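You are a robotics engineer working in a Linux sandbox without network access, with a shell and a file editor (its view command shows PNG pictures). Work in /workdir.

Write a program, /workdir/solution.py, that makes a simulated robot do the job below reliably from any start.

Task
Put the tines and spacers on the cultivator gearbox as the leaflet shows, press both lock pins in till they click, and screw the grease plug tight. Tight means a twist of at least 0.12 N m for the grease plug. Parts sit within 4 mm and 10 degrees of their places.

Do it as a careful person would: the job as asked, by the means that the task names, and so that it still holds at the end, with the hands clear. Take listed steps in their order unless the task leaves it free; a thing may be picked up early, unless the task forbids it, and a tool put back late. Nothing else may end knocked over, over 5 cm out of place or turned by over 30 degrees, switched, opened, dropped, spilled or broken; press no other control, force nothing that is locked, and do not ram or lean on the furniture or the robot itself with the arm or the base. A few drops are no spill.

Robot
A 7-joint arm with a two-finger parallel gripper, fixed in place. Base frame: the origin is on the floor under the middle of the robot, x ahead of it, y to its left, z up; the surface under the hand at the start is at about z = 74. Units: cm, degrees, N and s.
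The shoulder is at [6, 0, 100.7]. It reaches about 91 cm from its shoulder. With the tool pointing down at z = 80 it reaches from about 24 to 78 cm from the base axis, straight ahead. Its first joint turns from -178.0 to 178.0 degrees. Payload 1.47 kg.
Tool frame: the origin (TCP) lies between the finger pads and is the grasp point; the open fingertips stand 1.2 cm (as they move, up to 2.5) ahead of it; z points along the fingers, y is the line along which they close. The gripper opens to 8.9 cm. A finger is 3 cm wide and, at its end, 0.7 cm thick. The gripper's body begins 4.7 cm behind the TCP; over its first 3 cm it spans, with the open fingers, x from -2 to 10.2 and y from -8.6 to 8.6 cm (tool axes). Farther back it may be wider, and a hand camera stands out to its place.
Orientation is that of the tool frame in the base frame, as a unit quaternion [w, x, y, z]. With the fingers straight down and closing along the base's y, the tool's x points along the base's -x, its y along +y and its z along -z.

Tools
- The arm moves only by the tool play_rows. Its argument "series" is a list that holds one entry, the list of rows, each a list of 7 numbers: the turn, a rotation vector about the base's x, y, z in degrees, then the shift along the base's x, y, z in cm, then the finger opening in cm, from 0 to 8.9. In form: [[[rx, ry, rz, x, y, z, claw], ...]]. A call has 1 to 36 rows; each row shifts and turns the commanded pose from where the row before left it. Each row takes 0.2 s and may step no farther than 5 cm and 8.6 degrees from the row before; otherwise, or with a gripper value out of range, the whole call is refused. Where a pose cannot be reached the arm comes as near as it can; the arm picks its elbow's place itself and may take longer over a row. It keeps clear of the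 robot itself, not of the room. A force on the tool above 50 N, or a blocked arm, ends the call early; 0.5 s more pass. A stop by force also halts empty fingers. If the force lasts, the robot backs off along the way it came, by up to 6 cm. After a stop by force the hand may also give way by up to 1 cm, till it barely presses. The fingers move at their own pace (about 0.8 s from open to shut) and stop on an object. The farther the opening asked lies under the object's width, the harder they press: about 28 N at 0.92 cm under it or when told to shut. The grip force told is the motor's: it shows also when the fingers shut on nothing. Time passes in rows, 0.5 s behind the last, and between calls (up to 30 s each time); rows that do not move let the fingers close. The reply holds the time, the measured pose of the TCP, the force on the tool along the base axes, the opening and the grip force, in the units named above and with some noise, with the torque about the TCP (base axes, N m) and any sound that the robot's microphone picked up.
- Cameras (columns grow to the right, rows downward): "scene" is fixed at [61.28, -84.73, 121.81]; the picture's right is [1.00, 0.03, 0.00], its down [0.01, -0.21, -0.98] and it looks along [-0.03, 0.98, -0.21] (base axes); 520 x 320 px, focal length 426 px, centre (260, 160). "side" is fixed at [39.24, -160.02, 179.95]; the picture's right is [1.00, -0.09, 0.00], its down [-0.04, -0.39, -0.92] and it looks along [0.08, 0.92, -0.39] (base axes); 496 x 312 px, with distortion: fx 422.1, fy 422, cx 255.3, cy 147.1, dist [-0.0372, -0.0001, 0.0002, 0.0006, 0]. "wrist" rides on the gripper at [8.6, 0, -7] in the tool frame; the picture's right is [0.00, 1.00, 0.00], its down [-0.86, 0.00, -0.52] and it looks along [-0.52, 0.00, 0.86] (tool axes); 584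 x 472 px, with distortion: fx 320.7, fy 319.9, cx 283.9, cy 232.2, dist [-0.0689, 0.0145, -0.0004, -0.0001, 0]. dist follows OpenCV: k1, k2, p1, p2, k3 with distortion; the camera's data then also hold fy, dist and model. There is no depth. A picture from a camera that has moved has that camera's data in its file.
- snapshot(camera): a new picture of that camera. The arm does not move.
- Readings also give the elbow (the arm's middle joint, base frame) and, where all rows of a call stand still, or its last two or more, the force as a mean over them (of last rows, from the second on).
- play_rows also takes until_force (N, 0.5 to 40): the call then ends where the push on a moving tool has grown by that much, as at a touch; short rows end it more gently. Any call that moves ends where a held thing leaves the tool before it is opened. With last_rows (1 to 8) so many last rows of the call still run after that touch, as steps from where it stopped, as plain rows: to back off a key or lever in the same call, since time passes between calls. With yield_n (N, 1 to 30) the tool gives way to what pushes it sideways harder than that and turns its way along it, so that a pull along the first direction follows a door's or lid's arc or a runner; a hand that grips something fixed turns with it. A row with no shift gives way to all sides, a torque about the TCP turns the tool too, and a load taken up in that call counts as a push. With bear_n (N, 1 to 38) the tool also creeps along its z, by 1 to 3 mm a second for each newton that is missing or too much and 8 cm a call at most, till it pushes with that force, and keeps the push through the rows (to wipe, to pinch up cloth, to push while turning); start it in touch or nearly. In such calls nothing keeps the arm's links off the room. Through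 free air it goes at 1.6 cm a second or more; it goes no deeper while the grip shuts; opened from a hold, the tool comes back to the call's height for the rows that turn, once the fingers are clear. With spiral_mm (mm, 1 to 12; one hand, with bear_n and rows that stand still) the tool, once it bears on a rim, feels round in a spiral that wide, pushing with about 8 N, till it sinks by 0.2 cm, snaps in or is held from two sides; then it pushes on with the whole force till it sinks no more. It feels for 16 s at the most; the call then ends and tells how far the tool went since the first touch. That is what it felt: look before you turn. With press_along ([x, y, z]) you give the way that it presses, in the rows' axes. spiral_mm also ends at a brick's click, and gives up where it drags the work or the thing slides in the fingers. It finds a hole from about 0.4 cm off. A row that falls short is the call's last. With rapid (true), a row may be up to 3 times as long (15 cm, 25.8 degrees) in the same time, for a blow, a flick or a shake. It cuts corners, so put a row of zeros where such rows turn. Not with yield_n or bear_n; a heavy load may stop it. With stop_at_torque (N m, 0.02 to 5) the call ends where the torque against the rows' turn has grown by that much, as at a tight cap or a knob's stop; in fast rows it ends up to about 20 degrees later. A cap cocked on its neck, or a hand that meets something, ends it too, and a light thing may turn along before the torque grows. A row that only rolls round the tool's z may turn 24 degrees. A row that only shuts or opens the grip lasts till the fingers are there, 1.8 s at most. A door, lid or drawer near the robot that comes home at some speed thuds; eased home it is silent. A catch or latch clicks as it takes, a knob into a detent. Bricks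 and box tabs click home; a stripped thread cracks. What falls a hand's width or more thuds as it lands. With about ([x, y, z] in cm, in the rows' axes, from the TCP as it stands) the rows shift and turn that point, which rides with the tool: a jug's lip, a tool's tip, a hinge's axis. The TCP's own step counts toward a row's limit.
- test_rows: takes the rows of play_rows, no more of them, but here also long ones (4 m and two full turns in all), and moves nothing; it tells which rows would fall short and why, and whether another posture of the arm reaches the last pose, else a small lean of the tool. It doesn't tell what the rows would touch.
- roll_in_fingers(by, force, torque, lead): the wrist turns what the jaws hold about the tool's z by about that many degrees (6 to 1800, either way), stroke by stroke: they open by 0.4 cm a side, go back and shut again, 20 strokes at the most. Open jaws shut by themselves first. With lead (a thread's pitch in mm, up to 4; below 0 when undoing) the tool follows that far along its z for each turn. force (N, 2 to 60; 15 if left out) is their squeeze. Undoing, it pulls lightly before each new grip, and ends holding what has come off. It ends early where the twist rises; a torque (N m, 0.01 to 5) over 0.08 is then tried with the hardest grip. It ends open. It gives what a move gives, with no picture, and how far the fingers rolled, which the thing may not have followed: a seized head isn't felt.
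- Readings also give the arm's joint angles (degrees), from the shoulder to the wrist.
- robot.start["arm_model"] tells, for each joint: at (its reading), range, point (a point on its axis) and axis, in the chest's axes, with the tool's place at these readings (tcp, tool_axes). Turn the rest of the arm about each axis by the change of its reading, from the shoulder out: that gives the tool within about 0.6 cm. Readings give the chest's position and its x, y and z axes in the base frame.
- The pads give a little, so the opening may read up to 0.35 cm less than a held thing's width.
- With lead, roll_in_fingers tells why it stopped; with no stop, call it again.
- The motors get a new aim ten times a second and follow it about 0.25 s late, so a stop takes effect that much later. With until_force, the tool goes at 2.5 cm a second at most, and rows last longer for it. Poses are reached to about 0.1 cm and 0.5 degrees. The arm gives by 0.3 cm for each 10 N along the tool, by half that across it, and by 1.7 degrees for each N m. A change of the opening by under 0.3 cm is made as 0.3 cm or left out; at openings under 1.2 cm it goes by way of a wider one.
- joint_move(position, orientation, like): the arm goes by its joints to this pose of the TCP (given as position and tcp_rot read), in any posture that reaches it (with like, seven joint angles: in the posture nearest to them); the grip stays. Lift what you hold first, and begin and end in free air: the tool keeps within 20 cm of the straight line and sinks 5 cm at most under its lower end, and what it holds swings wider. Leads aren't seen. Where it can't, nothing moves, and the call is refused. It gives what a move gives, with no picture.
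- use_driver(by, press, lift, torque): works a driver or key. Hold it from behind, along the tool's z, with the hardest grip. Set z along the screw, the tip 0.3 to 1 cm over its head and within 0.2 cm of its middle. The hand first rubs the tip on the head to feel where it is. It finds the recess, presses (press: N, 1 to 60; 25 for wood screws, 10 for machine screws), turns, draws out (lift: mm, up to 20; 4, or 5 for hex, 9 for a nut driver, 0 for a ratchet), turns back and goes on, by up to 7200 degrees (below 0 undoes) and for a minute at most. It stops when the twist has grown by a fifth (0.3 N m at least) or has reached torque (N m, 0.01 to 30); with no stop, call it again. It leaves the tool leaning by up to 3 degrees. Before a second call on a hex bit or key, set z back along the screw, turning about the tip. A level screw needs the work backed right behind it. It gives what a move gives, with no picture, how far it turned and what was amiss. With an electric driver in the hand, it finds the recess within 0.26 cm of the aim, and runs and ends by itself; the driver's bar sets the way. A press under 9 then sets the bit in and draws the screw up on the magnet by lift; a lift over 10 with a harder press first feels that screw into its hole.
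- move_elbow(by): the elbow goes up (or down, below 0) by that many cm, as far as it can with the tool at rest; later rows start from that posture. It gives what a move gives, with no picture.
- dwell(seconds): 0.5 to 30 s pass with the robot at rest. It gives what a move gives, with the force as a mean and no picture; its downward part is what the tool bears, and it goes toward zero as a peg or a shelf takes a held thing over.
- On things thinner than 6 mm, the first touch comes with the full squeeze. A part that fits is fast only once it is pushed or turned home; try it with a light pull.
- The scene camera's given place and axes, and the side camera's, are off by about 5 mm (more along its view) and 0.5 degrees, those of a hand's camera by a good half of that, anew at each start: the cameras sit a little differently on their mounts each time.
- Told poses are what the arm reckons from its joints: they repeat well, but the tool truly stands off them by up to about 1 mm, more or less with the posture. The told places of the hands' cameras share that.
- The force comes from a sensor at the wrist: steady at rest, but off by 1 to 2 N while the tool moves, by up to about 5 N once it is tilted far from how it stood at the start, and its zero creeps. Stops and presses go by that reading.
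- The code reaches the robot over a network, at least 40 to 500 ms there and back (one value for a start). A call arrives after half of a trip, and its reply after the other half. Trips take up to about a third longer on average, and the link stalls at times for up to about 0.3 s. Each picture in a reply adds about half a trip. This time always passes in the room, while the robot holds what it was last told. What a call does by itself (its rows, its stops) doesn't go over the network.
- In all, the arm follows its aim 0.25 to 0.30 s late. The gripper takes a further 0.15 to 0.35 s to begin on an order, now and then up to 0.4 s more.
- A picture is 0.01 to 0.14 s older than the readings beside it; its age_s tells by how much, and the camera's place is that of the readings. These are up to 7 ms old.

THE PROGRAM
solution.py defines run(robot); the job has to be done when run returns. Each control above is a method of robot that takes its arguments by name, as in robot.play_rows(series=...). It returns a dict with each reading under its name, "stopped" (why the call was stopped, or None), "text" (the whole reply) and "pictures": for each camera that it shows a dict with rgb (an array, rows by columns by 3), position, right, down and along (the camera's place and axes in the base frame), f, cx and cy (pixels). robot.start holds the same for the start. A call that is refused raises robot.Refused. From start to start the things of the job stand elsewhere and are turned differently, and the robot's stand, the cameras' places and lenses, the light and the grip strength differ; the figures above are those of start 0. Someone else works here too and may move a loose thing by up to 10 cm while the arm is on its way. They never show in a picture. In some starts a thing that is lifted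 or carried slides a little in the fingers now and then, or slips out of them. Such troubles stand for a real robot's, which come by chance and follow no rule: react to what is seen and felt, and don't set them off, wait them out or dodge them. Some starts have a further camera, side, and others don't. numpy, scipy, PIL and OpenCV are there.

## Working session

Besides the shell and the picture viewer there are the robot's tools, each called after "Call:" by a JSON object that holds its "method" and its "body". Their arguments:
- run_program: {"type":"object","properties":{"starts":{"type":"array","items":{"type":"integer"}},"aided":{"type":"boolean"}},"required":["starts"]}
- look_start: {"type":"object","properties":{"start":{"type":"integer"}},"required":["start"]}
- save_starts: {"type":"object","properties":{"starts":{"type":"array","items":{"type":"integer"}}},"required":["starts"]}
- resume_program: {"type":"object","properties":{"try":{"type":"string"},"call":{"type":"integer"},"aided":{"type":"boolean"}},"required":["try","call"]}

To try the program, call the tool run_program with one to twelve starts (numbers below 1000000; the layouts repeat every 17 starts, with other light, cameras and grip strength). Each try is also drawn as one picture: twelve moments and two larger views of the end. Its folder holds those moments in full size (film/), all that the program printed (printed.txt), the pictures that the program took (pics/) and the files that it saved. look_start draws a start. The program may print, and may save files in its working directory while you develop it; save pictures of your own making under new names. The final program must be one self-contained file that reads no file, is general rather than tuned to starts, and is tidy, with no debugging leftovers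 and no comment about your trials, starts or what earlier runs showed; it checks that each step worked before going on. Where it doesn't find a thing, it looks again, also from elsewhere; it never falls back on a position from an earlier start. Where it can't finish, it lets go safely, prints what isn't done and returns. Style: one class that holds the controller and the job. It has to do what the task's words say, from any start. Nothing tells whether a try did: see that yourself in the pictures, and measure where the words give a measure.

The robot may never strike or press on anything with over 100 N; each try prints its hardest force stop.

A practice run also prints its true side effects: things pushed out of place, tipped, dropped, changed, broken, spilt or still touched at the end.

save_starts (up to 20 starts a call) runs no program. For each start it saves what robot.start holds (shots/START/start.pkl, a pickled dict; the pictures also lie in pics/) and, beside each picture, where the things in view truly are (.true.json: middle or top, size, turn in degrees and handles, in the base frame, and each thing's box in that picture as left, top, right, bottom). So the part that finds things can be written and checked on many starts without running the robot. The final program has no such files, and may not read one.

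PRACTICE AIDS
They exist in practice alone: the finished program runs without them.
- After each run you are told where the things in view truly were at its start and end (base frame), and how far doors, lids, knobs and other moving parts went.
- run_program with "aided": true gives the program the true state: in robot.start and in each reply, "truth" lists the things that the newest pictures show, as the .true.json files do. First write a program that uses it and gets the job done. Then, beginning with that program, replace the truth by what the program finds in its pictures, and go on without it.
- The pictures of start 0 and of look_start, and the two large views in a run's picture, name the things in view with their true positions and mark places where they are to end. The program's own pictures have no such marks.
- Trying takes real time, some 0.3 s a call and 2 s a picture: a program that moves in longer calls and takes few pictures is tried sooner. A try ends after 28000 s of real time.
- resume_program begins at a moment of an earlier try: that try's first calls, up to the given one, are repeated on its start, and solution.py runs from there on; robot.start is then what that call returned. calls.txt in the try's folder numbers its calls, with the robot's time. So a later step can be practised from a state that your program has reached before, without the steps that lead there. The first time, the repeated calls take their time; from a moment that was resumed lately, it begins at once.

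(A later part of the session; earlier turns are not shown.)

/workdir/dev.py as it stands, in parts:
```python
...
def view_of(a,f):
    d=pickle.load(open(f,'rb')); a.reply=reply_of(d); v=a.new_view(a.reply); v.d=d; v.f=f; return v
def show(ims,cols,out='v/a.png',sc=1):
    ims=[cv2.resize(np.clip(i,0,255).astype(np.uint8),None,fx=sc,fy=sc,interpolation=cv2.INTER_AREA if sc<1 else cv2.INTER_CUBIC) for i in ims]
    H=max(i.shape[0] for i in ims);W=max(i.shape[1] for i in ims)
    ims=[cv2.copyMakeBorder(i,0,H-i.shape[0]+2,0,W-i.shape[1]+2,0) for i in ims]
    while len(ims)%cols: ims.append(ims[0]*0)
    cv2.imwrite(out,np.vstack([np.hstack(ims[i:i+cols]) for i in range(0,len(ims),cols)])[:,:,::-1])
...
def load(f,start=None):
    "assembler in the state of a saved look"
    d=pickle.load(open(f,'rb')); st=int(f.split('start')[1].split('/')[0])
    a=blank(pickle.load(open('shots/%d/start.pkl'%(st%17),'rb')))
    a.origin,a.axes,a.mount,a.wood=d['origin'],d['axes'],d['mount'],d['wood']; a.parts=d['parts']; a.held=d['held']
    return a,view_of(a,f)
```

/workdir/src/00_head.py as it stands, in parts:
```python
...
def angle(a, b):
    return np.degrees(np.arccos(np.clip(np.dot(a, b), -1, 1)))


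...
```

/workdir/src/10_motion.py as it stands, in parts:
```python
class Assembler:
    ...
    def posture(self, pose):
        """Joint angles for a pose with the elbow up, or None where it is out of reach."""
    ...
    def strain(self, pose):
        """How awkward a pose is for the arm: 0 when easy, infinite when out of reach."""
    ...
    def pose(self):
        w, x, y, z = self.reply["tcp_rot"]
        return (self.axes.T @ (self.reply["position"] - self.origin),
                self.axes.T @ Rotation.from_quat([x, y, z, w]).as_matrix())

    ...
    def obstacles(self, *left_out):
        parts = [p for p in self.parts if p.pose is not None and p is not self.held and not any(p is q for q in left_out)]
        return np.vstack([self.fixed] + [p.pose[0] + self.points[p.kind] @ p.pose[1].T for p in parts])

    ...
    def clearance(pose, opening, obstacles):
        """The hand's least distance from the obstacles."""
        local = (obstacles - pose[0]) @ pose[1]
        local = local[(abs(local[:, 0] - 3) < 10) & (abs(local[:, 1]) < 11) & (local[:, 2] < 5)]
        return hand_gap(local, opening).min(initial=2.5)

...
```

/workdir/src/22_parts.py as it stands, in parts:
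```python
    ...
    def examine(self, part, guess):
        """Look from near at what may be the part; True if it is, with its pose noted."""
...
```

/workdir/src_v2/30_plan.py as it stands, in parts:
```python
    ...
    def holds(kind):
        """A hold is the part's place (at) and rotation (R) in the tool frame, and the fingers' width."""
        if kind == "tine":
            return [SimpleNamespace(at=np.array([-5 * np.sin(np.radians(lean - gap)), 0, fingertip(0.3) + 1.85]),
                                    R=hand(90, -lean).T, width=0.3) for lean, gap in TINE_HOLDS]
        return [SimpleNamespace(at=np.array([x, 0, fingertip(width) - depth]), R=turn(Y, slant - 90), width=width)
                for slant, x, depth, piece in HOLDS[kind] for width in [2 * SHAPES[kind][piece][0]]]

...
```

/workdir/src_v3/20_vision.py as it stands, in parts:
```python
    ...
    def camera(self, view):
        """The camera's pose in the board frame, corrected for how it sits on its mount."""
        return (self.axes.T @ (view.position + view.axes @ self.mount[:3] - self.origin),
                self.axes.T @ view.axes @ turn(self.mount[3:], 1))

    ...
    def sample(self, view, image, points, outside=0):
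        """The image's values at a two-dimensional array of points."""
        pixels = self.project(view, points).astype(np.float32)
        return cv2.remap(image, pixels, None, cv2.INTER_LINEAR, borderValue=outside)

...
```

```bash
cd /workdir && cat > t21.py <<'E'
from dev import *
f=glob.glob('runs/021_start0/016*.pkl')[0]; a,v=load(f); p=a.parts[5]; ob=a.obstacles(p)
for h in a.holds['tine'][60:]:
  for Rp in (np.eye(3),):
    R=Rp@h.R.T; pose=(p.seat-R@h.at,R)
    if angle(-R[:,2],Z)<60 and R[0,2]>0 and abs(R[1,2])<0.3:
        print(-R[:,2],R[:,0],[a.clearance((pose[0]-t*X,R),3.7,ob).round(2) for t in (0,4,8,12)],[a.strain((pose[0]-t*X,R)) for t in (0,12)],a.posture(pose))
E
python t21.py | cut -c1-260 | sed 's/np.float64//g'
```

```text
[-0.71 -0.24  0.66] [ 0.71 -0.24  0.66] [(0.95), (0.95), (0.95), (1.91)] [(0.5501980564175227), inf] [ 85.6   62.99 -10.86  47.   -36.48  86.72 140.32]
[-0.71 -0.24  0.66] [-0.71  0.24 -0.66] [(0.95), (0.95), (0.95), (-1.08)] [(0.5497526236373254), inf] [ 85.6   62.99 -10.86  47.   -36.48  86.71 -39.67]
[-0.71 -0.    0.71] [ 0.71 -0.    0.71] [(0.95), (0.95), (0.95), (1.94)] [inf, inf] None
[-0.71 -0.    0.71] [-0.71  0.   -0.71] [(0.95), (0.95), (0.95), (-1.18)] [inf, inf] None
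[-0.71  0.24  0.66] [0.71 0.24 0.66] [(0.95), (0.95), (0.95), (1.14)] [inf, inf] None
[-0.71  0.24  0.66] [-0.71 -0.24 -0.66] [(0.95), (0.26), (0.3), (-1.45)] [inf, inf] None
[-0.82 -0.2   0.54] [ 0.57 -0.28  0.77] [(0.41), (0.95), (0.95), (-0.21)] [inf, inf] None
[-0.82 -0.2   0.54] [-0.57  0.28 -0.77] [(0.21), (-0.29), (-0.58), (-1.14)] [inf, inf] None
[-0.82 -0.    0.57] [ 0.57 -0.    0.82] [(0.4), (0.95), (0.95), (-0.02)] [inf, inf] None
[-0.82 -0.    0.57] [-0.57  0.   -0.82] [(0.21), (-0.27), (-0.57), (-1.14)] [inf, inf] None
[-0.82  0.2   0.54] [0.57 0.28 0.77] [(0.4), (0.95), (0.74), (-1.02)] [inf, inf] None
[-0.82  0.2   0.54] [-0.57 -0.28 -0.77] [(0.2), (-1.08), (-1.08), (-1.57)] [inf, inf] None
[-0.57 -0.28  0.77] [ 0.82 -0.2   0.54] [(0.95), (0.95), (0.95), (2.01)] [0.0, inf] [ 83.52  51.2   -9.22  64.29 -33.81  73.11 141.27]
[-0.57 -0.28  0.77] [-0.82  0.2  -0.54] [(0.95), (0.95), (0.95), (-1.5)] [0.0, inf] [ 83.52  51.2   -9.22  64.3  -33.82  73.1  -38.73]
[-0.57 -0.    0.82] [ 0.82 -0.    0.57] [(0.95), (0.95), (0.95), (1.98)] [inf, inf] None
[-0.57 -0.    0.82] [-0.82  0.   -0.57] [(0.95), (0.95), (0.95), (-1.36)] [inf, inf] None
[-0.57  0.28  0.77] [0.82 0.2  0.54] [(0.95), (0.95), (0.95), (1.95)] [inf, inf] None
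[-0.57  0.28  0.77] [-0.82 -0.2  -0.54] [(0.95), (0.95), (0.95), (-0.94)] [inf, inf] None
```

```bash
cd /workdir && cat > t22.py <<'E'
from dev import *
ims=[]
for f in ['0/016','2/021','5/010']:
    f=glob.glob('runs/021_start'+f+'*.pkl')[0]; a,v=load(f); v0=view_of(a,sorted(glob.glob(f.rsplit('/',1)[0]+'/*.pkl'))[-2])
    p=[q for q in a.parts if q.name==' '.join(f[:-4].split('_')[-2:])][0]
    a.close_views=lambda *x:[v0,v]; a.examine(p,p.pose); pos,R=p.pose; pickle.dump(p.pose,open(f+'.pose','wb'))
    for view in (v0,v):
        s=np.sign((a.camera(view)[0]-pos)@R[:,0]); g=np.arange(-2,2.001,0.0125); V,W=np.meshgrid(g,g)
        im=a.sample(view,view.rgb,pos+np.dstack([1.2*s+0*V,V,W])@R.T)*1.3
        for r in (0.8,1.0,1.35,1.6): 
            for t in np.arange(0,6.28,0.15): cv2.circle(im,(int(160+80*r*np.cos(t)),int(160+80*r*np.sin(t))),1,(0,255,0),-1)
        ims.append(im)
show(ims,3)
E
export OMP_NUM_THREADS=1; python t22.py
```

```text
(no output)
```

View /workdir/v/a.png

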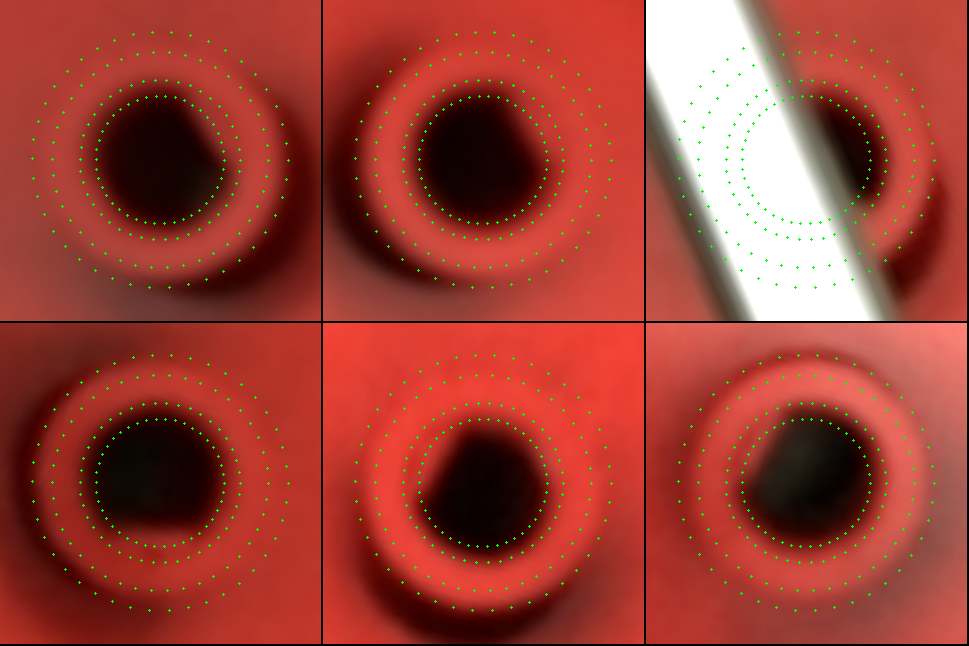

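```bash
cd /workdir && wc -l src/*.py && cat src/cfg.py src/stub.py && cat src/00_head.py
```

```text
  341 src/00_head.py
  246 src/10_motion.py
  151 src/20_vision.py
  255 src/22_parts.py
  100 src/30_plan.py
  242 src/40_job.py
    1 src/cfg.py
   79 src/stub.py
   10 src/surv.py
 1425 total
ONLY=[4,5,8,9]; DROPS={4:1,5:1,8:1,9:1}


import pickle,traceback,copy
np.set_printoptions(suppress=True,linewidth=200,precision=2)
ONLY=[]; DROPS={}; SEED=0
NAMES={'star tine':'tine'}
MID={'lock pin':1.1,'grease plug':0.45}
def things(r):
    t=r.get('truth') or []; return t['things'] if isinstance(t,dict) else t
class Dev(Assembler):
    n=0; tag='first'; truth=[]
    def note(s,tag,part=None):
        p,R=s.pose; up=-R[:,2]
        print('%4.0f'%s.reply['time_s'],part.name if part else '',tag,'c',s.held_pose()[0] if s.held else p,'l%.0f h%.0f'%(angle(up,Z),np.degrees(np.arctan2(R[1,0]+R[0,1],R[0,0]-R[1,1]))),'w',s.reply['width'],'j',np.round(s.reply['joint angles']).astype(int)[2:],file=LOG,flush=True)
    def call(s,control,**k):
        if control!='snapshot' and control!='play_rows': s.note(control)
        try: r=super().call(control,**k)
        finally:
            st=s.reply['stopped']
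            if st and (('until_force' not in k) or 'left' in st or 'limit' in st or k['until_force']>30) or 'spiral_mm' in k or control=='roll_in_fingers': s.note('STOP '+str(st)[:150]+' F%s'%s.force.round(1)+str(s.reply.get('heard','')))
            elif s.reply.get('heard') and 'heard' in s.reply['text']: s.note('heard '+str(s.reply['heard']))
        return r
    def new_view(s,r):
        v=super().new_view(r); s.n+=1; s.truth=[]; yaw=rotvec(s.axes)[2]
        for t in things(r):
            k=NAMES.get(t['name'],t['name'])
            if k in SHAPES: s.truth.append((k,s.axes.T@(np.array(t['centre'])-s.origin),turn(Z,t['yaw']-yaw)@turn(X,-t['tilt'])@Z,t))
        pickle.dump(dict(pic=r['pictures']['wrist'],pose=s.pose,origin=s.origin,axes=s.axes,mount=s.mount,wood=s.wood,truth=s.truth,width=s.reply['width'],held=s.held,parts=s.parts,joints=s.reply['joint angles']),open('%03d_%s.pkl'%(s.n,s.tag.replace(' ','_')),'wb'))
        return v
    def err(s,part,q):
        c=[t for t in s.truth if t[0]==part.kind]
        if not c or q is None: return ''
        m=q[0]+MID.get(part.kind,0)*q[1][:,0]; t=min(c,key=lambda t:np.linalg.norm(t[1]-m))
        return 'err mm%s tilt %.0f/%d'%(((m-t[1])*10).round().astype(int),angle(q[1][:,0],Z),t[3]['tilt'])
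    def match_plate(s,*a):
        s.tag='survey'; return super().match_plate(*a)
    def survey(s):
        super().survey(); s.note('mount %s'%s.mount)
        for p in s.parts[12:]: print('   ',p.name,p.pose[0],p.pose[1][:,0],file=LOG)
    def locate(s,part):
        s.tag='locate '+part.name; b=part.pose; super().locate(part)
        s.note('#%d located %s '%(s.n,'NONE' if part.pose is None else (part.pose[0]-b[0]).round(1))+s.err(part,part.pose),part)
    def search(s,part):
        s.tag='search '+part.name; s.note('search',part); super().search(part)
    def examine(s,part,pose):
        t=s.tag; s.tag='examine '+part.name; r=super().examine(part,pose); s.tag=t
        s.note('#%d examined %s %s '%(s.n,pose[0],(part.pose[0],part.pose[1][:,0]) if r else 'no')+s.err(part,part.pose),part); return r
    def see_held(s,part,least):
        s.tag='held '+part.name; h=part.hold; q=s.held_pose(); super().see_held(part,least)
        s.note('#%d held '%s.n+s.err(part,q)+(' CHANGED %s %s '%(part.hold.at-h.at,rotvec(part.hold.R@h.R.T).round())+s.err(part,s.held_pose()) if h is not part.hold else ''),part)
    def choose(s,part,ob):
        pl,f=super().choose(part,ob)
        if part.kind in PEGS or not f or not pl or pl.cost>3: print('    plan',part.name,f,pl and '%.1f/%.1f w%.1f o%.1f sl%.0f sw%d'%(pl.take.cost,pl.cost,pl.take.hold.width,pl.take.opening,angle(pl.take.hold.R[:,0],Z),pl.take.swing),pl and pl.place[0],file=LOG)
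        return pl,f
    def let_go(s):
        s.note('let go',s.held); super().let_go()
    def persist(s,part,step,*a):
        if ONLY and [q is part for q in s.parts].index(True) not in ONLY: return
        def logged(*a):
            try: return step(*a)
            except RuntimeError as e: s.note('TROUBLE '+str(e),part); raise
        return super().persist(part,logged,*a)
    def travel(s,goal,opening=None):
        p=s.held
        if p and not p.mounted and DROPS.get([q is p for q in s.parts].index(True),0)>getattr(p,'dropped',0):
            p.dropped=getattr(p,'dropped',0)+1
            ps=[s.pose]+s.way_to(goal); ps=[q for a,b in zip(ps,ps[1:]) if np.linalg.norm(a[0]-b[0])>1e-6 or abs(a[1]-b[1]).max()>1e-6 for q in between(a,b,steps_between(a,b,3,7.5))]
            ps=ps[:16]; k=RNG.integers(0,len(ps)); ps=[s.pose]+ps[:k+3]
            rows=[[*s.axes@rotvec(b[1]@a[1].T),*s.axes@(b[0]-a[0]),s.opening if n<k else min(8.9,p.hold.width+1.2)] for n,(a,b) in enumerate(zip(ps,ps[1:]))]
            s.held=None; s.opening=min(8.9,p.hold.width+1.2); s.call('play_rows',series=[np.array(rows).tolist()]); s.rest(3)
            q=ps[min(k+1,len(ps)-1)]; p.pose,p.last=None,(q[0]+q[1]@p.hold.at,q[1]@p.hold.R)
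            raise RuntimeError('INJECTED drop at %s'%p.last[0])
        return super().travel(goal,opening)
def run(robot):
    global RNG
    RNG=np.random.default_rng(SEED+int(abs(robot.start['position'][0])*1000))
    global LOG
    LOG=open('log.txt','w')
    Dev(robot).run()
"""Assemble the cultivator gearbox: caps, spacers, tines and collars, two lock pins, the grease plug.

Lengths are in cm, angles in degrees. All poses are in the board frame: its origin is on the kit
board under the middle of the shaft, x runs along the shaft, y away from the robot, z up.
A pose is a pair (position, rotation matrix). A part's own x is its axis.
"""
from types import SimpleNamespace

import cv2
import numpy as np
from scipy.optimize import least_squares
from scipy.spatial import ConvexHull, cKDTree
from scipy.spatial.transform import Rotation

X, Y, Z = np.eye(3)
FINGERS_DOWN = np.diag([1.0, -1.0, -1.0])
BOARD_HEIGHT = 75.0
SHAFT_Z, SHAFT_END, SHAFT_FLAT = 11.0, 16.6, 11.7
PIN_X, BOSS_TOP = 15.55, 16.4

# Each kind of part as cylinders (radius, from, to) along its axis; the first one is gripped.
SHAPES = {
    "dust cap": [(2.3, -0.6, 0.6)],
    "short spacer": [(1.35, -0.8, 0.8)],
    "long spacer": [(1.35, -1.5, 1.5)],
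    "end collar": [(1.7, -0.5, 0.5)],
    "tine": [(1.35, -1.2, 1.2), (3.9, -0.15, 0.15)],
    "lock pin": [(0.635, -0.95, 0.95), (0.225, 0.95, 3.15)],
    "grease plug": [(1.24, -0.65, 0.65), (0.4, 0.65, 1.55)],
}
COLOURS = {"dust cap": ["black"], "short spacer": ["brass"], "long spacer": ["steel"], "end collar": ["blue"], "tine": ["red"],
           "lock pin": ["yellow", "steel"], "grease plug": ["black"]}
ALIKE = {"black": ("black", "steel", "wood"), "steel": ("black", "steel", "wood"), "brass": ("brass", "yellow", "wood"),
         "yellow": ("brass", "yellow"), "blue": ("blue",), "red": ("red",)}
# The score from which on a part counts as found.
SURE = {"dust cap": 0.52, "short spacer": 0.4, "long spacer": 0.36, "end collar": 0.52, "tine": 0.35, "lock pin": 0.36, "grease plug": 0.55}
BORE = 1.0
# Sections of a tine's arm: radius, half width, sideways bend.
TINE_ARM = [(3.6, 1.35, 0.0), (6.2, 0.95, 0.0), (8.45, 0.45, 1.3)]
PEGS = ("lock pin", "grease plug")
# The leaflet's steps for each side: kind, its middle in the kit, its |x| on the shaft.
STACK = [
    ("dust cap", (18.5, -13, 2.3), 3.6),
    ("short spacer", (24.5, -13, 1.35), 5.0),
    ("tine", (27.5, 2.4, 7.65), 7.0),
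    ("long spacer", (31.25, -13, 1.35), 9.7),
    ("tine", (36.5, 2.4, 7.65), 12.4),
    ("end collar", (37.8, -13, 1.7), 14.1),
]
# Holes that mark the board's place: middle and half sizes.
HOLES = [((x, 0, SHAFT_FLAT), (0.39, 0.275)) for x in (PIN_X, -PIN_X)] + [((x, -13, 2.4), (0.3, 0.3)) for x in (10, -10)]
HOLES += [((0, 0, BOSS_TOP), (0.55, 0.55)), ((0, -13, 1.3), (0.54, 0.54))]
# What stands fixed: boxes (middle, half sizes) and rods (from, to, radius).
BOXES = [((0, 0, 4), (2.2, 2.4, 3.2)), ((0, -13, 0.6), (1.1, 1.1, 0.65))]
BOXES += [((x, -13, 1.2), (0.85, 0.85, 1.15)) for x in (10, -10)]
BOXES += [((x, 2.4, 3.8), (1.05, 1.85, 3.8)) for x in (27.5, -27.5, 36.5, -36.5)]
CRADLES = [((side * x + dx, y + dy, 0.2), half) for kind, (x, y, _), _ in STACK if kind != "tine" for side in (1, -1)
           for radius, _, end in SHAPES[kind] for s in (1, -1)
           for dx, dy, half in ((s * (end + 0.25), 0, (0.15, 0.6, 0.2)), (0, s * (0.7 + 0.37 * radius), (end, 0.2, 0.2)))]
RODS = [((-2.4, 0, SHAFT_Z), (2.4, 0, SHAFT_Z), 4.2), ((-3, 0, SHAFT_Z), (3, 0, SHAFT_Z), 1.8),
        ((-SHAFT_END, 0, SHAFT_Z), (SHAFT_END, 0, SHAFT_Z), 0.9), ((0, 0, 14), (0, 0, BOSS_TOP), 1.1),
        ((0, 2.5, 12.7), (0, 7.6, 16.1), 1.75), ((0, 7.6, 16.1), (0, 9.3, 17.3), 0.6)]
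# Places of the tool and the angles of hand() from which the kit is surveyed, and further ones for a search.
SURVEY = [((0, -12, 36), (90, -31, 0)), ((-14, -11, 25), (90, -31, 0)), ((-12, -8, 25), (180, -10, 20)),
          ((14, -11, 25), (90, -31, 0)), ((12, -8, 25), (0, -10, 20))]
SEARCH = SURVEY + [((side * x, y, 25), (90, tilt, 0)) for x, y, tilt in ((32, -14, -31), (13, 3, -31), (30, -2, -40)) for side in (1, -1)]
# How far a pose is in doubt along and about three axes: lying on a level, anyhow, and between the fingers.
ON_LEVEL = np.array([1, 1, 0.01, 0.1, 0.1, 25])
ANYHOW = np.array([0.8, 0.8, 0.8, 12, 12, 20])
IN_HAND = np.array([0.3, 0.06, 0.6, 1, 9, 1])


def turn(axis, degrees):
    return Rotation.from_rotvec(np.multiply(axis, degrees), degrees=True).as_matrix()


def rotvec(R):
    return Rotation.from_matrix(R).as_rotvec(degrees=True)


def unit(v):
    return v / (np.linalg.norm(v, axis=-1, keepdims=True) + 1e-12)


def angle(a, b):
    return np.degrees(np.arccos(np.clip(np.dot(a, b), -1, 1)))


def frame_along(axis):
    """A rotation whose x is the axis and whose y is level."""
    y = unit(np.cross(Z, axis)) if abs(axis[2]) < 0.999 else unit(Y - axis * axis[1])
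    return np.column_stack([axis, y, np.cross(axis, y)])


def hand(heading, tilt=0.0, roll=0.0):
    """Fingers down with the camera's side at the heading; then leant to that side, and to the robot."""
    return turn(X, roll) @ turn(Z, heading) @ turn(Y, tilt) @ FINGERS_DOWN


def fingertip(opening):
    """How far the fingertips stand ahead of the TCP."""
    return np.sqrt(30.25 - (opening / 2 - 0.9) ** 2) - 2.99


def between(a, b, count):
    """That many poses in even steps after pose a, the last one being b."""
    swing = rotvec(b[1] @ a[1].T)
    return [(a[0] + (b[0] - a[0]) * t, turn(swing, t) @ a[1]) for t in np.arange(1, count + 1) / count]


def steps_between(a, b, length, degrees):
    return int(np.ceil(max(np.linalg.norm(b[0] - a[0]) / length, np.linalg.norm(rotvec(b[1] @ a[1].T)) / degrees, 1)))


def grid(*ranges, step):
    axes = [np.linspace(lo, hi, int(np.ceil((hi - lo) / step)) + 1) for lo, hi in ranges]
    return np.stack(np.meshgrid(*axes, indexing="ij"), -1).reshape(-1, len(ranges))


def cylinder_points(radius, start, end, step=0.35):
    """Points on the surface of a cylinder along x."""
    profile = [(x, radius) for x in grid((start, end), step=step)[:, 0]]
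    profile += [(x, r) for x in (start, end) for r in np.arange(radius - step, 0, -step)]
    rings = []
    for x, r in profile:
        t = np.linspace(0, 2 * np.pi, max(6, int(2 * np.pi * r / step)), endpoint=False)
        rings.append(np.column_stack([np.full_like(t, x), r * np.cos(t), r * np.sin(t)]))
    return np.vstack(rings)


def prism(radius, start, end, sides=20):
    t = np.arange(sides) * 2 * np.pi / sides
    return np.array([(x, radius * np.cos(a), radius * np.sin(a)) for x in (start, end) for a in t])


def part_pieces(kind):
    """The corners of the convex pieces that make up a part."""
    pieces = [prism(*piece) for piece in SHAPES[kind]]
    if kind == "tine":
        for k in range(6):
            for span in (TINE_ARM[:2], TINE_ARM[1:]):
                corners = [(face - bend * (-1) ** k, r, edge) for r, half, bend in span for edge in (-half, half) for face in (-0.15, 0.15)]
                pieces.append(corners @ turn(X, 60 * k).T)
    return pieces


def part_points(kind):
    points = [cylinder_points(*piece) for piece in SHAPES[kind]]
    if kind == "tine":
        r, across, side = grid((3.5, 8.5), (-1, 1), (-1, 1), step=0.5).T
        arm = np.column_stack([side * np.interp(r, [6.2, 8.5], [0.15, 1.3]), r, across * np.interp(r, [3.5, 8.5], [1.3, 0.5])])
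        points += [arm[abs(side) == 1] @ turn(X, 60 * k).T for k in range(6)]
    return np.vstack(points)


def seen_edges(kind, eye):
    """Points on the rims and outlines of a part that an eye sees, and the edges' directions, all in the part's frame."""
    pieces, points, along = SHAPES[kind][:1 if kind == "tine" else 2], [], []
    bores = [] if kind in PEGS else [(BORE, *pieces[0][1:])]
    for radius, start, end in pieces + bores:
        t = np.linspace(0, 2 * np.pi, int(8 + 16 * radius), endpoint=False)
        points += [np.column_stack([0 * t + x, radius * np.cos(t), radius * np.sin(t)]) for x in (start, end)]
        along += [np.column_stack([0 * t, -np.sin(t), np.cos(t)])] * 2
    for (radius, start, end), side in ((piece, side) for piece in pieces for side in (1, -1) if np.hypot(*eye[1:]) > piece[0]):
        t, x = np.arctan2(eye[2], eye[1]) + side * np.arccos(radius / np.hypot(*eye[1:])), np.arange(start + 0.15, end - 0.1, 0.25)
        points.append(np.column_stack([x, 0 * x + radius * np.cos(t), 0 * x + radius * np.sin(t)]))
        along.append(np.tile(X, (len(x), 1)))
    plates = part_pieces(kind)[len(pieces):]
    for corners in plates[1:]:
        points += [corners[:4] + t * (corners[4:] - corners[:4]) for t in (0.2, 0.5, 0.8)]
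        along += [unit(corners[4:] - corners[:4])] * 3
    points, along = np.vstack(points), np.vstack(along)
    sight = points[:, None] + unit(eye - points)[:, None] * np.geomspace(0.1, 5, 24)[:, None]
    x, r = sight[..., 0], np.hypot(sight[..., 1], sight[..., 2])
    solid = np.any([(r < radius - 0.005) & (x > start) & (x < end) for radius, start, end in pieces], axis=0)
    seen = ~(solid & (r > BORE * len(bores))).any(1)
    for planes in (ConvexHull(corners).equations for corners in plates):
        out, rate = points @ planes[:, :3].T + planes[:, 3] + 0.01, unit(eye - points) @ planes[:, :3].T + 1e-9
        seen &= np.where(rate < 0, -out / rate, 0).max(1) > np.where(rate > 0, -out / rate, 99).min(1)
    return points[seen], along[seen]


def fixed_points():
    points = []
    for middle, half in BOXES + CRADLES:
        box = grid(*[(-h, h) for h in half], step=0.4)
        points.append(middle + box[(abs(box) > np.array(half) - 0.01).any(1)])
    for start, end, radius in RODS:
        axis = np.subtract(end, start)
        points.append(start + cylinder_points(radius, 0, np.linalg.norm(axis), 0.5) @ frame_along(unit(axis)).T)
    for x, y, z in ((41, -18, 0), (41, 14, 0), (13, -7, 1), (13, 7, 1)):
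        points.append(grid((-x, x), (y, y), (z, z), step=0.4))
    leaflet = grid((-28, 24), (22, 22), (-1, 26), step=2.0)
    leaflet[:, 1] += 0.45 * leaflet[:, 2]
    return np.vstack(points + [leaflet])


def fixtures():
    """What stands fixed, as convex pieces with their colours."""
    pieces = [(middle + grid(*[(-h, h) for h in half], step=20), "wood") for middle, half in BOXES]
    pieces += [(start + prism(radius, 0, np.linalg.norm(axis)) @ frame_along(unit(axis)).T, "steel")
               for start, end, radius in RODS for axis in [np.subtract(end, start)]]
    plate, label = grid((-13.1, 13.1), (-7.1, 7.1), (0, 1), step=30), grid((-6.7, 6.7), (11.3, 13.5), (0, 0), step=30)
    return pieces + [(plate, "blue"), (pieces[0][0], "blue"), (label, "steel")]


def resting_turns(kind):
    """For each way in which a part may come to rest, rotations all round."""
    leans = {"tine": (90, 60, 30, 0), "lock pin": (0, -90), "grease plug": (0, 43, 90, -90)}.get(kind, (0, 90))
    headings = range(0, 360 if kind in PEGS + ("tine",) else 180, 30)
    return [[turn(Z, heading) @ turn(Y, lean) @ turn(X, spin) for heading in (headings if abs(lean) < 90 else [0])
             for spin in (range(0, 120, 20) if kind == "tine" else [0])] for lean in leans]


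def floor_height(points):
    """The height of the plug's seat, the gearbox's foot plate, the board or the table under each point."""
    x, y = np.abs(points[..., 0]), points[..., 1]
    levels = [(np.hypot(x, y) < 0.55, BOSS_TOP - 0.4), (np.hypot(x, y) < 1.1, BOSS_TOP),
              ((x < 13) & (abs(y) < 7), 1.0), ((x < 41) & (y > -18) & (y < 14), 0.0)]
    return np.select(*zip(*levels), -1.0)


def set_down(points, pose):
    """The pose let down, or lifted, till the part with these points touches what it is over."""
    placed = pose[0] + points @ pose[1].T
    return pose[0] - (placed[:, 2] - floor_height(placed)).min() * Z, pose[1]


def settled(points, pose):
    """The pose tipped a little, to where the part lies lowest."""
    across = frame_along(pose[1][:, 0])[:, 1]
    for tips in (np.arange(-15, 16, 3), np.arange(-2, 2.1, 0.5)):
        pose = min((set_down(points, (pose[0], turn(across, tip) @ pose[1])) for tip in tips), key=lambda tipped: tipped[0][2])
    return pose


def sunk(points):
    """How deep the points reach into the fixed blocks."""
    return max((half - abs(points - middle)).min(1).max() for middle, half in BOXES)


def round_hold(kind, slant, corner, along, beyond, piece=0):
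    """A hold on a cylinder whose axis makes an angle with the fingers. The point of the fingertips' edge
    at x = corner lies that far along the axis, and beyond it. at and R are the part's pose in the tool frame."""
    R, width = turn(Y, slant - 90), 2 * SHAPES[kind][piece][0]
    return SimpleNamespace(at=(corner, 0, fingertip(width)) - R @ (along, 0, beyond), R=R, width=width)


def part_holds(kind):
    """The ways to hold a part, each with a cost; those that it can be fitted with come first."""
    radius, _, end = SHAPES[kind][0]
    reach = min(radius - 0.16, max(0.8, 0.6 * radius), 1.1)
    standing = [(slant, 1.5, min(end - 0.15, 0.8), beyond) for slant, beyond in ((45, 0), (35, -0.15), (55, 0.15))]
    upright = [(0, corner, min(end - 0.12, 0.8), 0) for corner in (0, 0.8)] + [(18, 1.5, min(end - 0.12, 0.8), -0.6)]
    if kind == "lock pin":
        fitting = [(slant, -1.5, along, reach) for along in (-0.25, 0.25) for slant in (45, 60, 35)] + upright[:1]
        others = [(90, 0, along, reach) for along in (0, 0.9, -0.9, 1.6, -1.6)]
        others += [(90 + s * tilt, 1.5 * s, s * along, reach) for tilt, along in ((15, 0.8), (15, 0), (15, 1.6), (30, 0.4), (45, 0.2)) for s in (1, -1)]
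        others += [(*grip, reach, 1) for grip in ((90, 0, 2.7), (90, 0, 3.5), (75, -1.5, 1.5), (75, -1.5, 2.1), (60, -1.5, 1.9),
                                                  (45, -1.5, 2.4), (105, 1.5, 4.0), (120, 1.5, 3.2))]
    elif kind == "grease plug":
        fitting = upright + [(45, -1.5, -0.3, 1.05), (60, -1.5, -0.2, 0.9), (35, -1.5, -0.6, 1.05), (40, 1.5, 0.9, -0.3)]
        others = [(90, 0, along, beyond) for beyond in (reach, 0.35) for along in (0, 1.1, -1.1)]
        others += [(90 + s * tilt, 1.5 * s, s * 0.4, 0.9) for tilt in (20, 40) for s in (1, -1)] + [(135, -1.5, -0.5, 0), (180, 0, -0.5, 0)]
    else:
        fitting = [(80 if kind == "end collar" else 90, 1.5, min(end - 0.15, 0.4), reach)] + standing
        others = [(90, 0, 0, reach), (65, -1.5, -0.3, reach)] + upright
    if kind == "tine":
        fitting, others = tine_holds([(45, 1.5, -0.25, 0), (35, 1.5, -0.25, -0.15), (55, 1.5, -0.25, 0.15)]), []
    else:
        fitting, others = ([round_hold(kind, *grip) for grip in grips] for grips in (fitting, others))
    if kind in PEGS:
        start, tip = SHAPES[kind][0][1], SHAPES[kind][1][2]
        others += [SimpleNamespace(at=np.array([x, -(start + tip) / 2, fingertip(tip - start) - reach]), R=turn(Z, 90), width=tip - start)
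                   for x in (0, 1.0, -1.0)]
    return [SimpleNamespace(at=flip @ hold.at, R=flip @ hold.R, width=hold.width, fitting=n < len(fitting),
                            cost=1.5 * np.sqrt(n / len(fitting + others)))
            for n, hold in enumerate(fitting + others) for flip in (np.eye(3), turn(Z, 180))]


def tine_holds(stub_grips):
    """A tine is pinched by its disc in a gap between two arms, or by the stub of its hub."""
    holds = [SimpleNamespace(at=np.array([-5 * np.sin(np.radians(lean)), 0, fingertip(0.3) + 1.85]), R=hand(90, -lean - gap).T, width=0.3)
             for gap in (0, 60, -60, 120, -120, 180) for lean in (0, 10, -10, 19, -19)]
    for stub in (round_hold("tine", *grip) for grip in stub_grips):
        holds += [SimpleNamespace(at=stub.at, R=stub.R @ turn(X, spin) @ turn(Z, face), width=stub.width)
                  for spin in range(0, 360, 20) for face in (0, 180)]
    return holds


def hand_gap(points, opening):
    """Distance of points, given in the tool frame, from the fingers, the hand and its camera."""
    x, y, z = points[:, 0], abs(points[:, 1]), points[:, 2]
    back, half = fingertip(opening) - z, opening / 2
    outer = half + np.interp(back, [0, 3.2, 5.6], [0.7, 1.5, 4.15])
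    finger = np.maximum.reduce([abs(x) - 1.5, half - y, y - outer, -back, back - 10])
    body = np.maximum.reduce([abs(x) - np.interp(-z, [7.7, 10], [2, 4.3]), y - 5.3, z + 4.7, -z - 29])
    camera = np.maximum.reduce([abs(x - 6.3) - 4.1, y - 4.5, z + 5.8, -z - 12])
    return np.minimum.reduce([finger, body, camera])


def hand_corners(opening):
    """The outermost points of the hand in the tool frame."""
    half, tip = opening / 2, fingertip(opening)
    rims = [(x, y, z) for x in (-1.5, 0, 1.5) for y, z in ((half, tip), (half + 0.7, tip), (half + 4.15, tip - 5.6))]
    rims += [(10.4, 4.5, -5.8), (10.4, 4.5, -12), (-4.3, 4.3, -10)]
    return np.vstack([rims, np.multiply(rims, (1, -1, 1))])


def finger_pieces(opening):
    """The fingers, their links and the palm as convex pieces in the tool frame."""
    half, tip = opening / 2, fingertip(opening)
    pad = [(x, y, tip - back) for x in (-1.5, 1.5) for y, back in ((half, 0), (half + 0.7, 0), (half, 5), (half + 1.6, 3.2))]
    link = [(x, y, z) for x in (-1.6, 1.6) for y, z in ((half + 0.3, tip - 4), (half + 1.9, tip - 4), (half + 3, tip - 5.8), (6, -7), (1, -7))]
    palm = grid((-2.2, 2.2), (-6, 6), (-8, -5.2), step=20)
    return [np.multiply(piece, (1, side, 1)) for piece in (pad, link) for side in (1, -1)] + [palm]


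def fill(mask, pixels, value=1):
    """Paint the convex hull of the pixels."""
    cv2.fillConvexPoly(mask, cv2.convexHull(np.int32(np.clip(pixels, -4000, 4000) * 16)), value, cv2.LINE_8, 4)


def likeness(tone, colour):
    """How much each pixel, as logarithms relative to the board's wood, looks like a colour: -1 to 1."""
    light, red, blue = tone.mean(2), tone[..., 0] - tone[..., 1], tone[..., 2] - tone[..., 1]
    grey = np.minimum.reduce([(red + 0.25) / 0.06, (0.4 - red) / 0.1, (0.42 - blue) / 0.08, (blue + 0.3) / 0.1])
    if colour == "black":
        light = light - np.clip(cv2.morphologyEx(light, cv2.MORPH_CLOSE, np.ones((71, 71))), -0.9, 0)
        vote = np.minimum.reduce([grey, (-0.55 - light) / 0.2, np.maximum((blue - red - 0.05) / 0.1, (-0.95 - light) / 0.25)])
    elif colour == "steel":
        vote = np.minimum(grey, np.clip((blue - red - 0.14) / 0.08, -np.clip((light + 1.2) / 0.5, 0, 1), np.clip((light + 1.7) / 0.7, 0.1, 1)))
    elif colour == "red":
        vote = np.maximum(np.minimum((red - np.interp(light, [-2.6, -1.8], [0.2, 0.5])) / 0.2, (blue + 0.4) / 0.1), np.minimum(-(light + 2.6) / 0.5, 0))
    elif colour in ("blue", "deep blue"):
        vote = np.minimum((blue - 0.36) / 0.1, (blue - red - (0.6 if colour == "blue" else 1.25)) / 0.15)
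    else:
        vote = np.minimum((-blue - (0.33 if colour == "brass" else np.interp(light, [-2, -1.3], [0.35, 0.7]))) / 0.15, (0.7 - red) / 0.1)
    return np.clip(vote, -1, 1).astype(np.float32)
```

```bash
cd /workdir && cat src/10_motion.py
```

```text
class Assembler:
    """Drives the arm, looks through its cameras and does the job."""

    def __init__(self, robot):
        self.robot, self.reply = robot, robot.start
        self.opening = min(robot.start["width"], 8.9)
        self.heard = ""
        self.origin, self.axes = np.array([0, 0, BOARD_HEIGHT]), np.eye(3)
        self.mount = np.zeros(6)
        self.read_arm_model(robot.start)
        self.fixed, self.fixtures = fixed_points(), fixtures()
        self.points = {kind: part_points(kind) for kind in SHAPES}
        self.pieces = {kind: part_pieces(kind) for kind in SHAPES}
        self.holds = {kind: part_holds(kind) for kind in SHAPES}
        self.wood = np.full(3, 150.0)
        self.held = None
        self.parts = [self.new_part(kind, side, (side * x, 0, SHAFT_Z), (np.multiply(place, (side, 1, 1)), np.eye(3)))
                      for kind, place, x in STACK for side in (1, -1)]
        self.parts += [self.new_part("lock pin", side, (side * PIN_X, 0, SHAFT_FLAT + 0.95)) for side in (1, -1)]
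        self.parts += [self.new_part("grease plug", 0, (0, 0, BOSS_TOP + 1.15))]

    @staticmethod
    def new_part(kind, side, seat, home=None):
        """A part meets its shaft or hole at mouth, and goes the way from there to its seat.

        pose is where it lies (None if unknown), last where it was before that, hold how the fingers have it."""
        if kind in PEGS:
            way, mouth = -Z, (*seat[:2], (SHAFT_FLAT if side else BOSS_TOP) + SHAPES[kind][1][2])
        else:
            way, mouth = -side * X, (side * (SHAFT_END + SHAPES[kind][0][2]), *seat[1:])
        return SimpleNamespace(name={1: "right ", -1: "left ", 0: ""}[side] + kind, kind=kind, side=side, way=way,
                               mouth=np.array(mouth), seat=np.array(seat), home=home, pose=home, last=(np.zeros(3), np.eye(3)),
                               hold=None, moves=0, mounted=False, done=False)

    # ---------------------------------------------------------------- the arm

    def read_arm_model(self, start):
        model, chest = start["arm_model"], np.array(start["chest axes"]).T
        self.joint_zero, self.joint_range = np.array(model["at"]), np.array(model["range"])
        self.joint_points = np.array(model["point"]) @ chest.T + start["chest position"]
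        self.joint_axes = unit(np.array(model["axis"]) @ chest.T)
        self.tool_zero = (chest @ model["tcp"] + start["chest position"],
                          Rotation.from_matrix(chest @ np.array(model["tool_axes"]).T).as_matrix())

    def forward(self, joints):
        """The tool's pose in the base frame and its Jacobian."""
        R, shift, points, axes = np.eye(3), np.zeros(3), [], []
        for point, axis, M in zip(self.joint_points, self.joint_axes, turn(self.joint_axes, (joints - self.joint_zero)[:, None])):
            points.append(R @ point + shift)
            axes.append(R @ axis)
            shift, R = shift + R @ (point - M @ point), R @ M
        position = R @ self.tool_zero[0] + shift
        return position, R @ self.tool_zero[1], np.vstack([np.cross(axes, position - points).T, 20 * np.transpose(axes)])

    def posture(self, pose):
        """Joint angles for a pose with the elbow up, or None where it is out of reach."""
        position, R = self.origin + self.axes @ pose[0], self.axes @ pose[1]
        x, y, _ = position - 20 * R[:, 2] - self.joint_points[0]
        bearing, heading = np.degrees(np.arctan2([y, R[1, 0] + R[0, 1]], [x, R[0, 0] - R[1, 1]]))
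        joints = np.array([bearing, 20, 0, 100, 0, 50, (bearing - heading + 180) % 360 - 180])
        for n in range(40):
            stiffness = np.array([0, 0.05, 1, 0, 0.3, 0, 0]) * min(1, 0.7 ** (n - 12))
            reached, turned, J = self.forward(joints)
            error = np.r_[position - reached, 20 * np.radians(rotvec(R @ turned.T))]
            step = np.degrees(np.linalg.solve(J.T @ J + np.diag(stiffness + 2), J.T @ error - stiffness * np.radians(joints)))
            joints = np.clip(joints + step * min(1, 20 / abs(step).max()), self.joint_range[:, 0] + 4, self.joint_range[:, 1] - 4)
            if np.linalg.norm(error) < 0.1:
                return joints
        return None

    def strain(self, pose):
        """How awkward a pose is for the arm: 0 when easy, infinite when out of reach."""
        joints = self.posture(pose)
        if joints is None:
            return np.inf
        elbow, wrist, roll = joints[3], joints[5], abs(joints[6])
        if not 38 < elbow < 162:
            return np.inf
        return max(0, 58 - elbow) / 20 + max(0, elbow - 148) / 12 + max(0, 32 - wrist) / 20 + max(0, roll - 150) / 20

    def call(self, control, **arguments):
        """Use a control of the robot; returns why it stopped, if it did. Raises if a carried part is gone."""
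        try:
            self.reply = getattr(self.robot, control)(**arguments)
        except self.robot.Refused as refusal:
            raise RuntimeError("the robot refused a move: %s" % refusal) from refusal
        self.heard += " " + str(self.reply.get("heard", ""))
        if self.held and (self.reply["width"] < 0.12 or "left the tool" in (self.reply["stopped"] or "")):
            self.held.pose, self.held.last, self.held = None, self.held_pose(), None
            raise RuntimeError("it slipped out of the fingers")
        return self.reply["stopped"]

    @staticmethod
    def lose(part):
        part.pose, part.last = None, part.pose or part.last

    @property
    def pose(self):
        w, x, y, z = self.reply["tcp_rot"]
        return (self.axes.T @ (self.reply["position"] - self.origin),
                self.axes.T @ Rotation.from_quat([x, y, z, w]).as_matrix())

    @property
    def force(self):
        return self.axes.T @ self.reply["wrist_force"]

    def play(self, rows, **options):
        """Play rows of (turn, shift) in the board frame; returns why they stopped, if they did."""
        rows = [[*self.axes @ swing, *self.axes @ shift, self.opening] for swing, shift in rows]
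        for first in range(0, len(rows), 36):
            if self.call("play_rows", series=[np.array(rows[first:first + 36]).tolist()], **options):
                return self.reply["stopped"]
        return None

    def move(self, *poses, step=4.0, **options):
        """Go in straight lines through the poses."""
        rows, last = [], self.pose
        for pose in poses:
            count, swing, shift = steps_between(last, pose, step, 7.5), rotvec(pose[1] @ last[1].T), pose[0] - last[0]
            rows += [(swing / count, shift / count)] * count * int(np.linalg.norm([swing, shift]) > 1e-6)
            last = pose
        return self.play(rows, **options)

    def shift(self, by, **options):
        position, R = self.pose
        return self.move((position + by, R), **options)

    def rest(self, rows=1, **options):
        return self.play([(np.zeros(3), np.zeros(3))] * rows, **options)

    def settle_at(self, pose):
        """Go to a near pose and take out what the arm misses it by."""
        for _ in range(3):
            self.move(pose, step=2.0)
            self.rest()
            if np.linalg.norm(self.pose[0] - pose[0]) < 0.07:
                break

    def set_fingers(self, opening):
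        self.opening = float(np.clip(opening, 0, 8.9))
        self.rest()
        return self.reply["width"]

    # ---------------------------------------------------------------- room to move

    def obstacles(self, *left_out):
        parts = [p for p in self.parts if p.pose is not None and p is not self.held and not any(p is q for q in left_out)]
        return np.vstack([self.fixed] + [p.pose[0] + self.points[p.kind] @ p.pose[1].T for p in parts])

    @staticmethod
    def headroom(pose, opening):
        """The hand's least height over the board or the table."""
        corners = pose[0] + hand_corners(opening) @ pose[1].T
        return (corners[:, 2] - floor_height(corners)).min()

    @staticmethod
    def clearance(pose, opening, obstacles):
        """The hand's least distance from the obstacles."""
        local = (obstacles - pose[0]) @ pose[1]
        local = local[(abs(local[:, 0] - 3) < 10) & (abs(local[:, 1]) < 11) & (local[:, 2] < 5)]
        return hand_gap(local, opening).min(initial=2.5)

    def way_clearance(self, poses):
        obstacles, least = self.obstacles(), np.inf
        tree = cKDTree(obstacles) if self.held else None
        for a, b in zip(poses, poses[1:]):
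            for pose in between(a, b, steps_between(a, b, 1.2, 6)):
                least = min(least, self.headroom(pose, self.opening), self.clearance(pose, self.opening, obstacles))
                if self.held:
                    position, R = self.held_pose(pose)
                    points = position + self.points[self.held.kind][::3] @ R.T
                    least = min(least, tree.query(points, distance_upper_bound=2)[0].min(), (points[:, 2] - floor_height(points)).min())
        return least

    def held_pose(self, pose=None):
        position, R = pose or self.pose
        return position + R @ self.held.hold.at, R @ self.held.hold.R

    def raised(self, pose, height):
        """The pose lifted to a height and, where the arm needs it, drawn in or out till it is in reach."""
        position = np.r_[pose[0][:2], max(pose[0][2], height)]
        inward = unit((self.axes.T @ (self.joint_points[0] - self.origin) - position) * (1, 1, 0))
        for way in (0, 3, -3, 6, -6, 9, 12, 16, 20):
            if self.strain((position + way * inward, pose[1])) < 2.5:
                return position + way * inward, pose[1]
        return position, pose[1]

    def way_to(self, goal, turns=()):
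        """The lowest way from here to the goal that is clear, else the clearest; the hand passes through the turns."""
        start, best = self.pose, (-np.inf, None)
        enough = min(1.2, self.way_clearance([start, start]) - 0.1, self.way_clearance([goal, goal]) - 0.1)
        for back, height in ((back, height) for back in (0, 9) for height in (-np.inf, 9, 13, 17, 21, 25, 29)):
            ends = [(position - back * R[:, 2], R) for position, R in (start, goal)]
            a, b = (self.raised(pose, height) if height > pose[0][2] else pose for pose in ends)
            way = [ends[0], a] + [(a[0] + (b[0] - a[0]) * n / (len(turns) + 1), R) for n, R in enumerate(turns, 1)] + [b, ends[1], goal]
            room = self.way_clearance([start] + way)
            if room > best[0]:
                best = (room, way)
            if room >= enough:
                break
        return best[1]

    def travel(self, goal, opening=None):
        """Go from one free pose to another. Where the arm needs a new posture, it takes that high up."""
        joints, now = self.posture(goal), np.array(self.reply["joint angles"])
        if joints is None:
            raise RuntimeError("a pose is out of reach")
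        if opening is not None and opening < self.opening:
            self.set_fingers(opening)
        count = int(abs(joints - now)[4:].max() // 50)
        turns = [self.axes.T @ self.forward(now + (joints - now) * n / (count + 1))[1] for n in range(1, count + 1)]
        if abs(joints - now)[2] > 50 or not self.arrives(*self.way_to(goal, turns)):
            self.free_move(*self.way_to(self.raised(self.pose, 26)))
            self.swing_to(self.raised(goal, 26), turns)
            self.free_move(*self.way_to(goal))
        if opening is not None and opening != self.opening:
            self.set_fingers(opening)

    def arrives(self, *poses, step=3.0):
        """Move where nothing should be met; False if the arm cannot get there as it stands."""
        def there():
            return np.linalg.norm(self.pose[0] - poses[-1][0]) < 0.6 and np.linalg.norm(rotvec(self.pose[1] @ poses[-1][1].T)) < 4

        stopped = self.move(*poses, step=step)
        if stopped and ("force" in stopped or "blocked" in stopped):
            raise RuntimeError("the arm met something: " + stopped)
        if not there() and steps_between(self.pose, poses[-1], 3, 10) == 1:
            self.move(poses[-1], step=1.0, until_force=10)
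        return there()

    def free_move(self, *poses, step=3.0):
        if not self.arrives(*poses, step=step):
            raise RuntimeError("the arm fell short of a pose")

    def swing_to(self, pose, turns=()):
        """Go to a high pose by the joints, or through the turns where the robot finds no such way."""
        joints, (x, y, z, w) = self.posture(pose), Rotation.from_matrix(self.axes @ pose[1]).as_quat().tolist()
        held = self.held
        try:
            self.call("joint_move", position=(self.origin + self.axes @ pose[0]).tolist(), orientation=[w, x, y, z],
                      like=self.reply["joint angles"] if joints is None else joints.tolist())
        except RuntimeError:
            if held is not self.held:
                raise
            self.free_move(*self.way_to(pose, turns))
```

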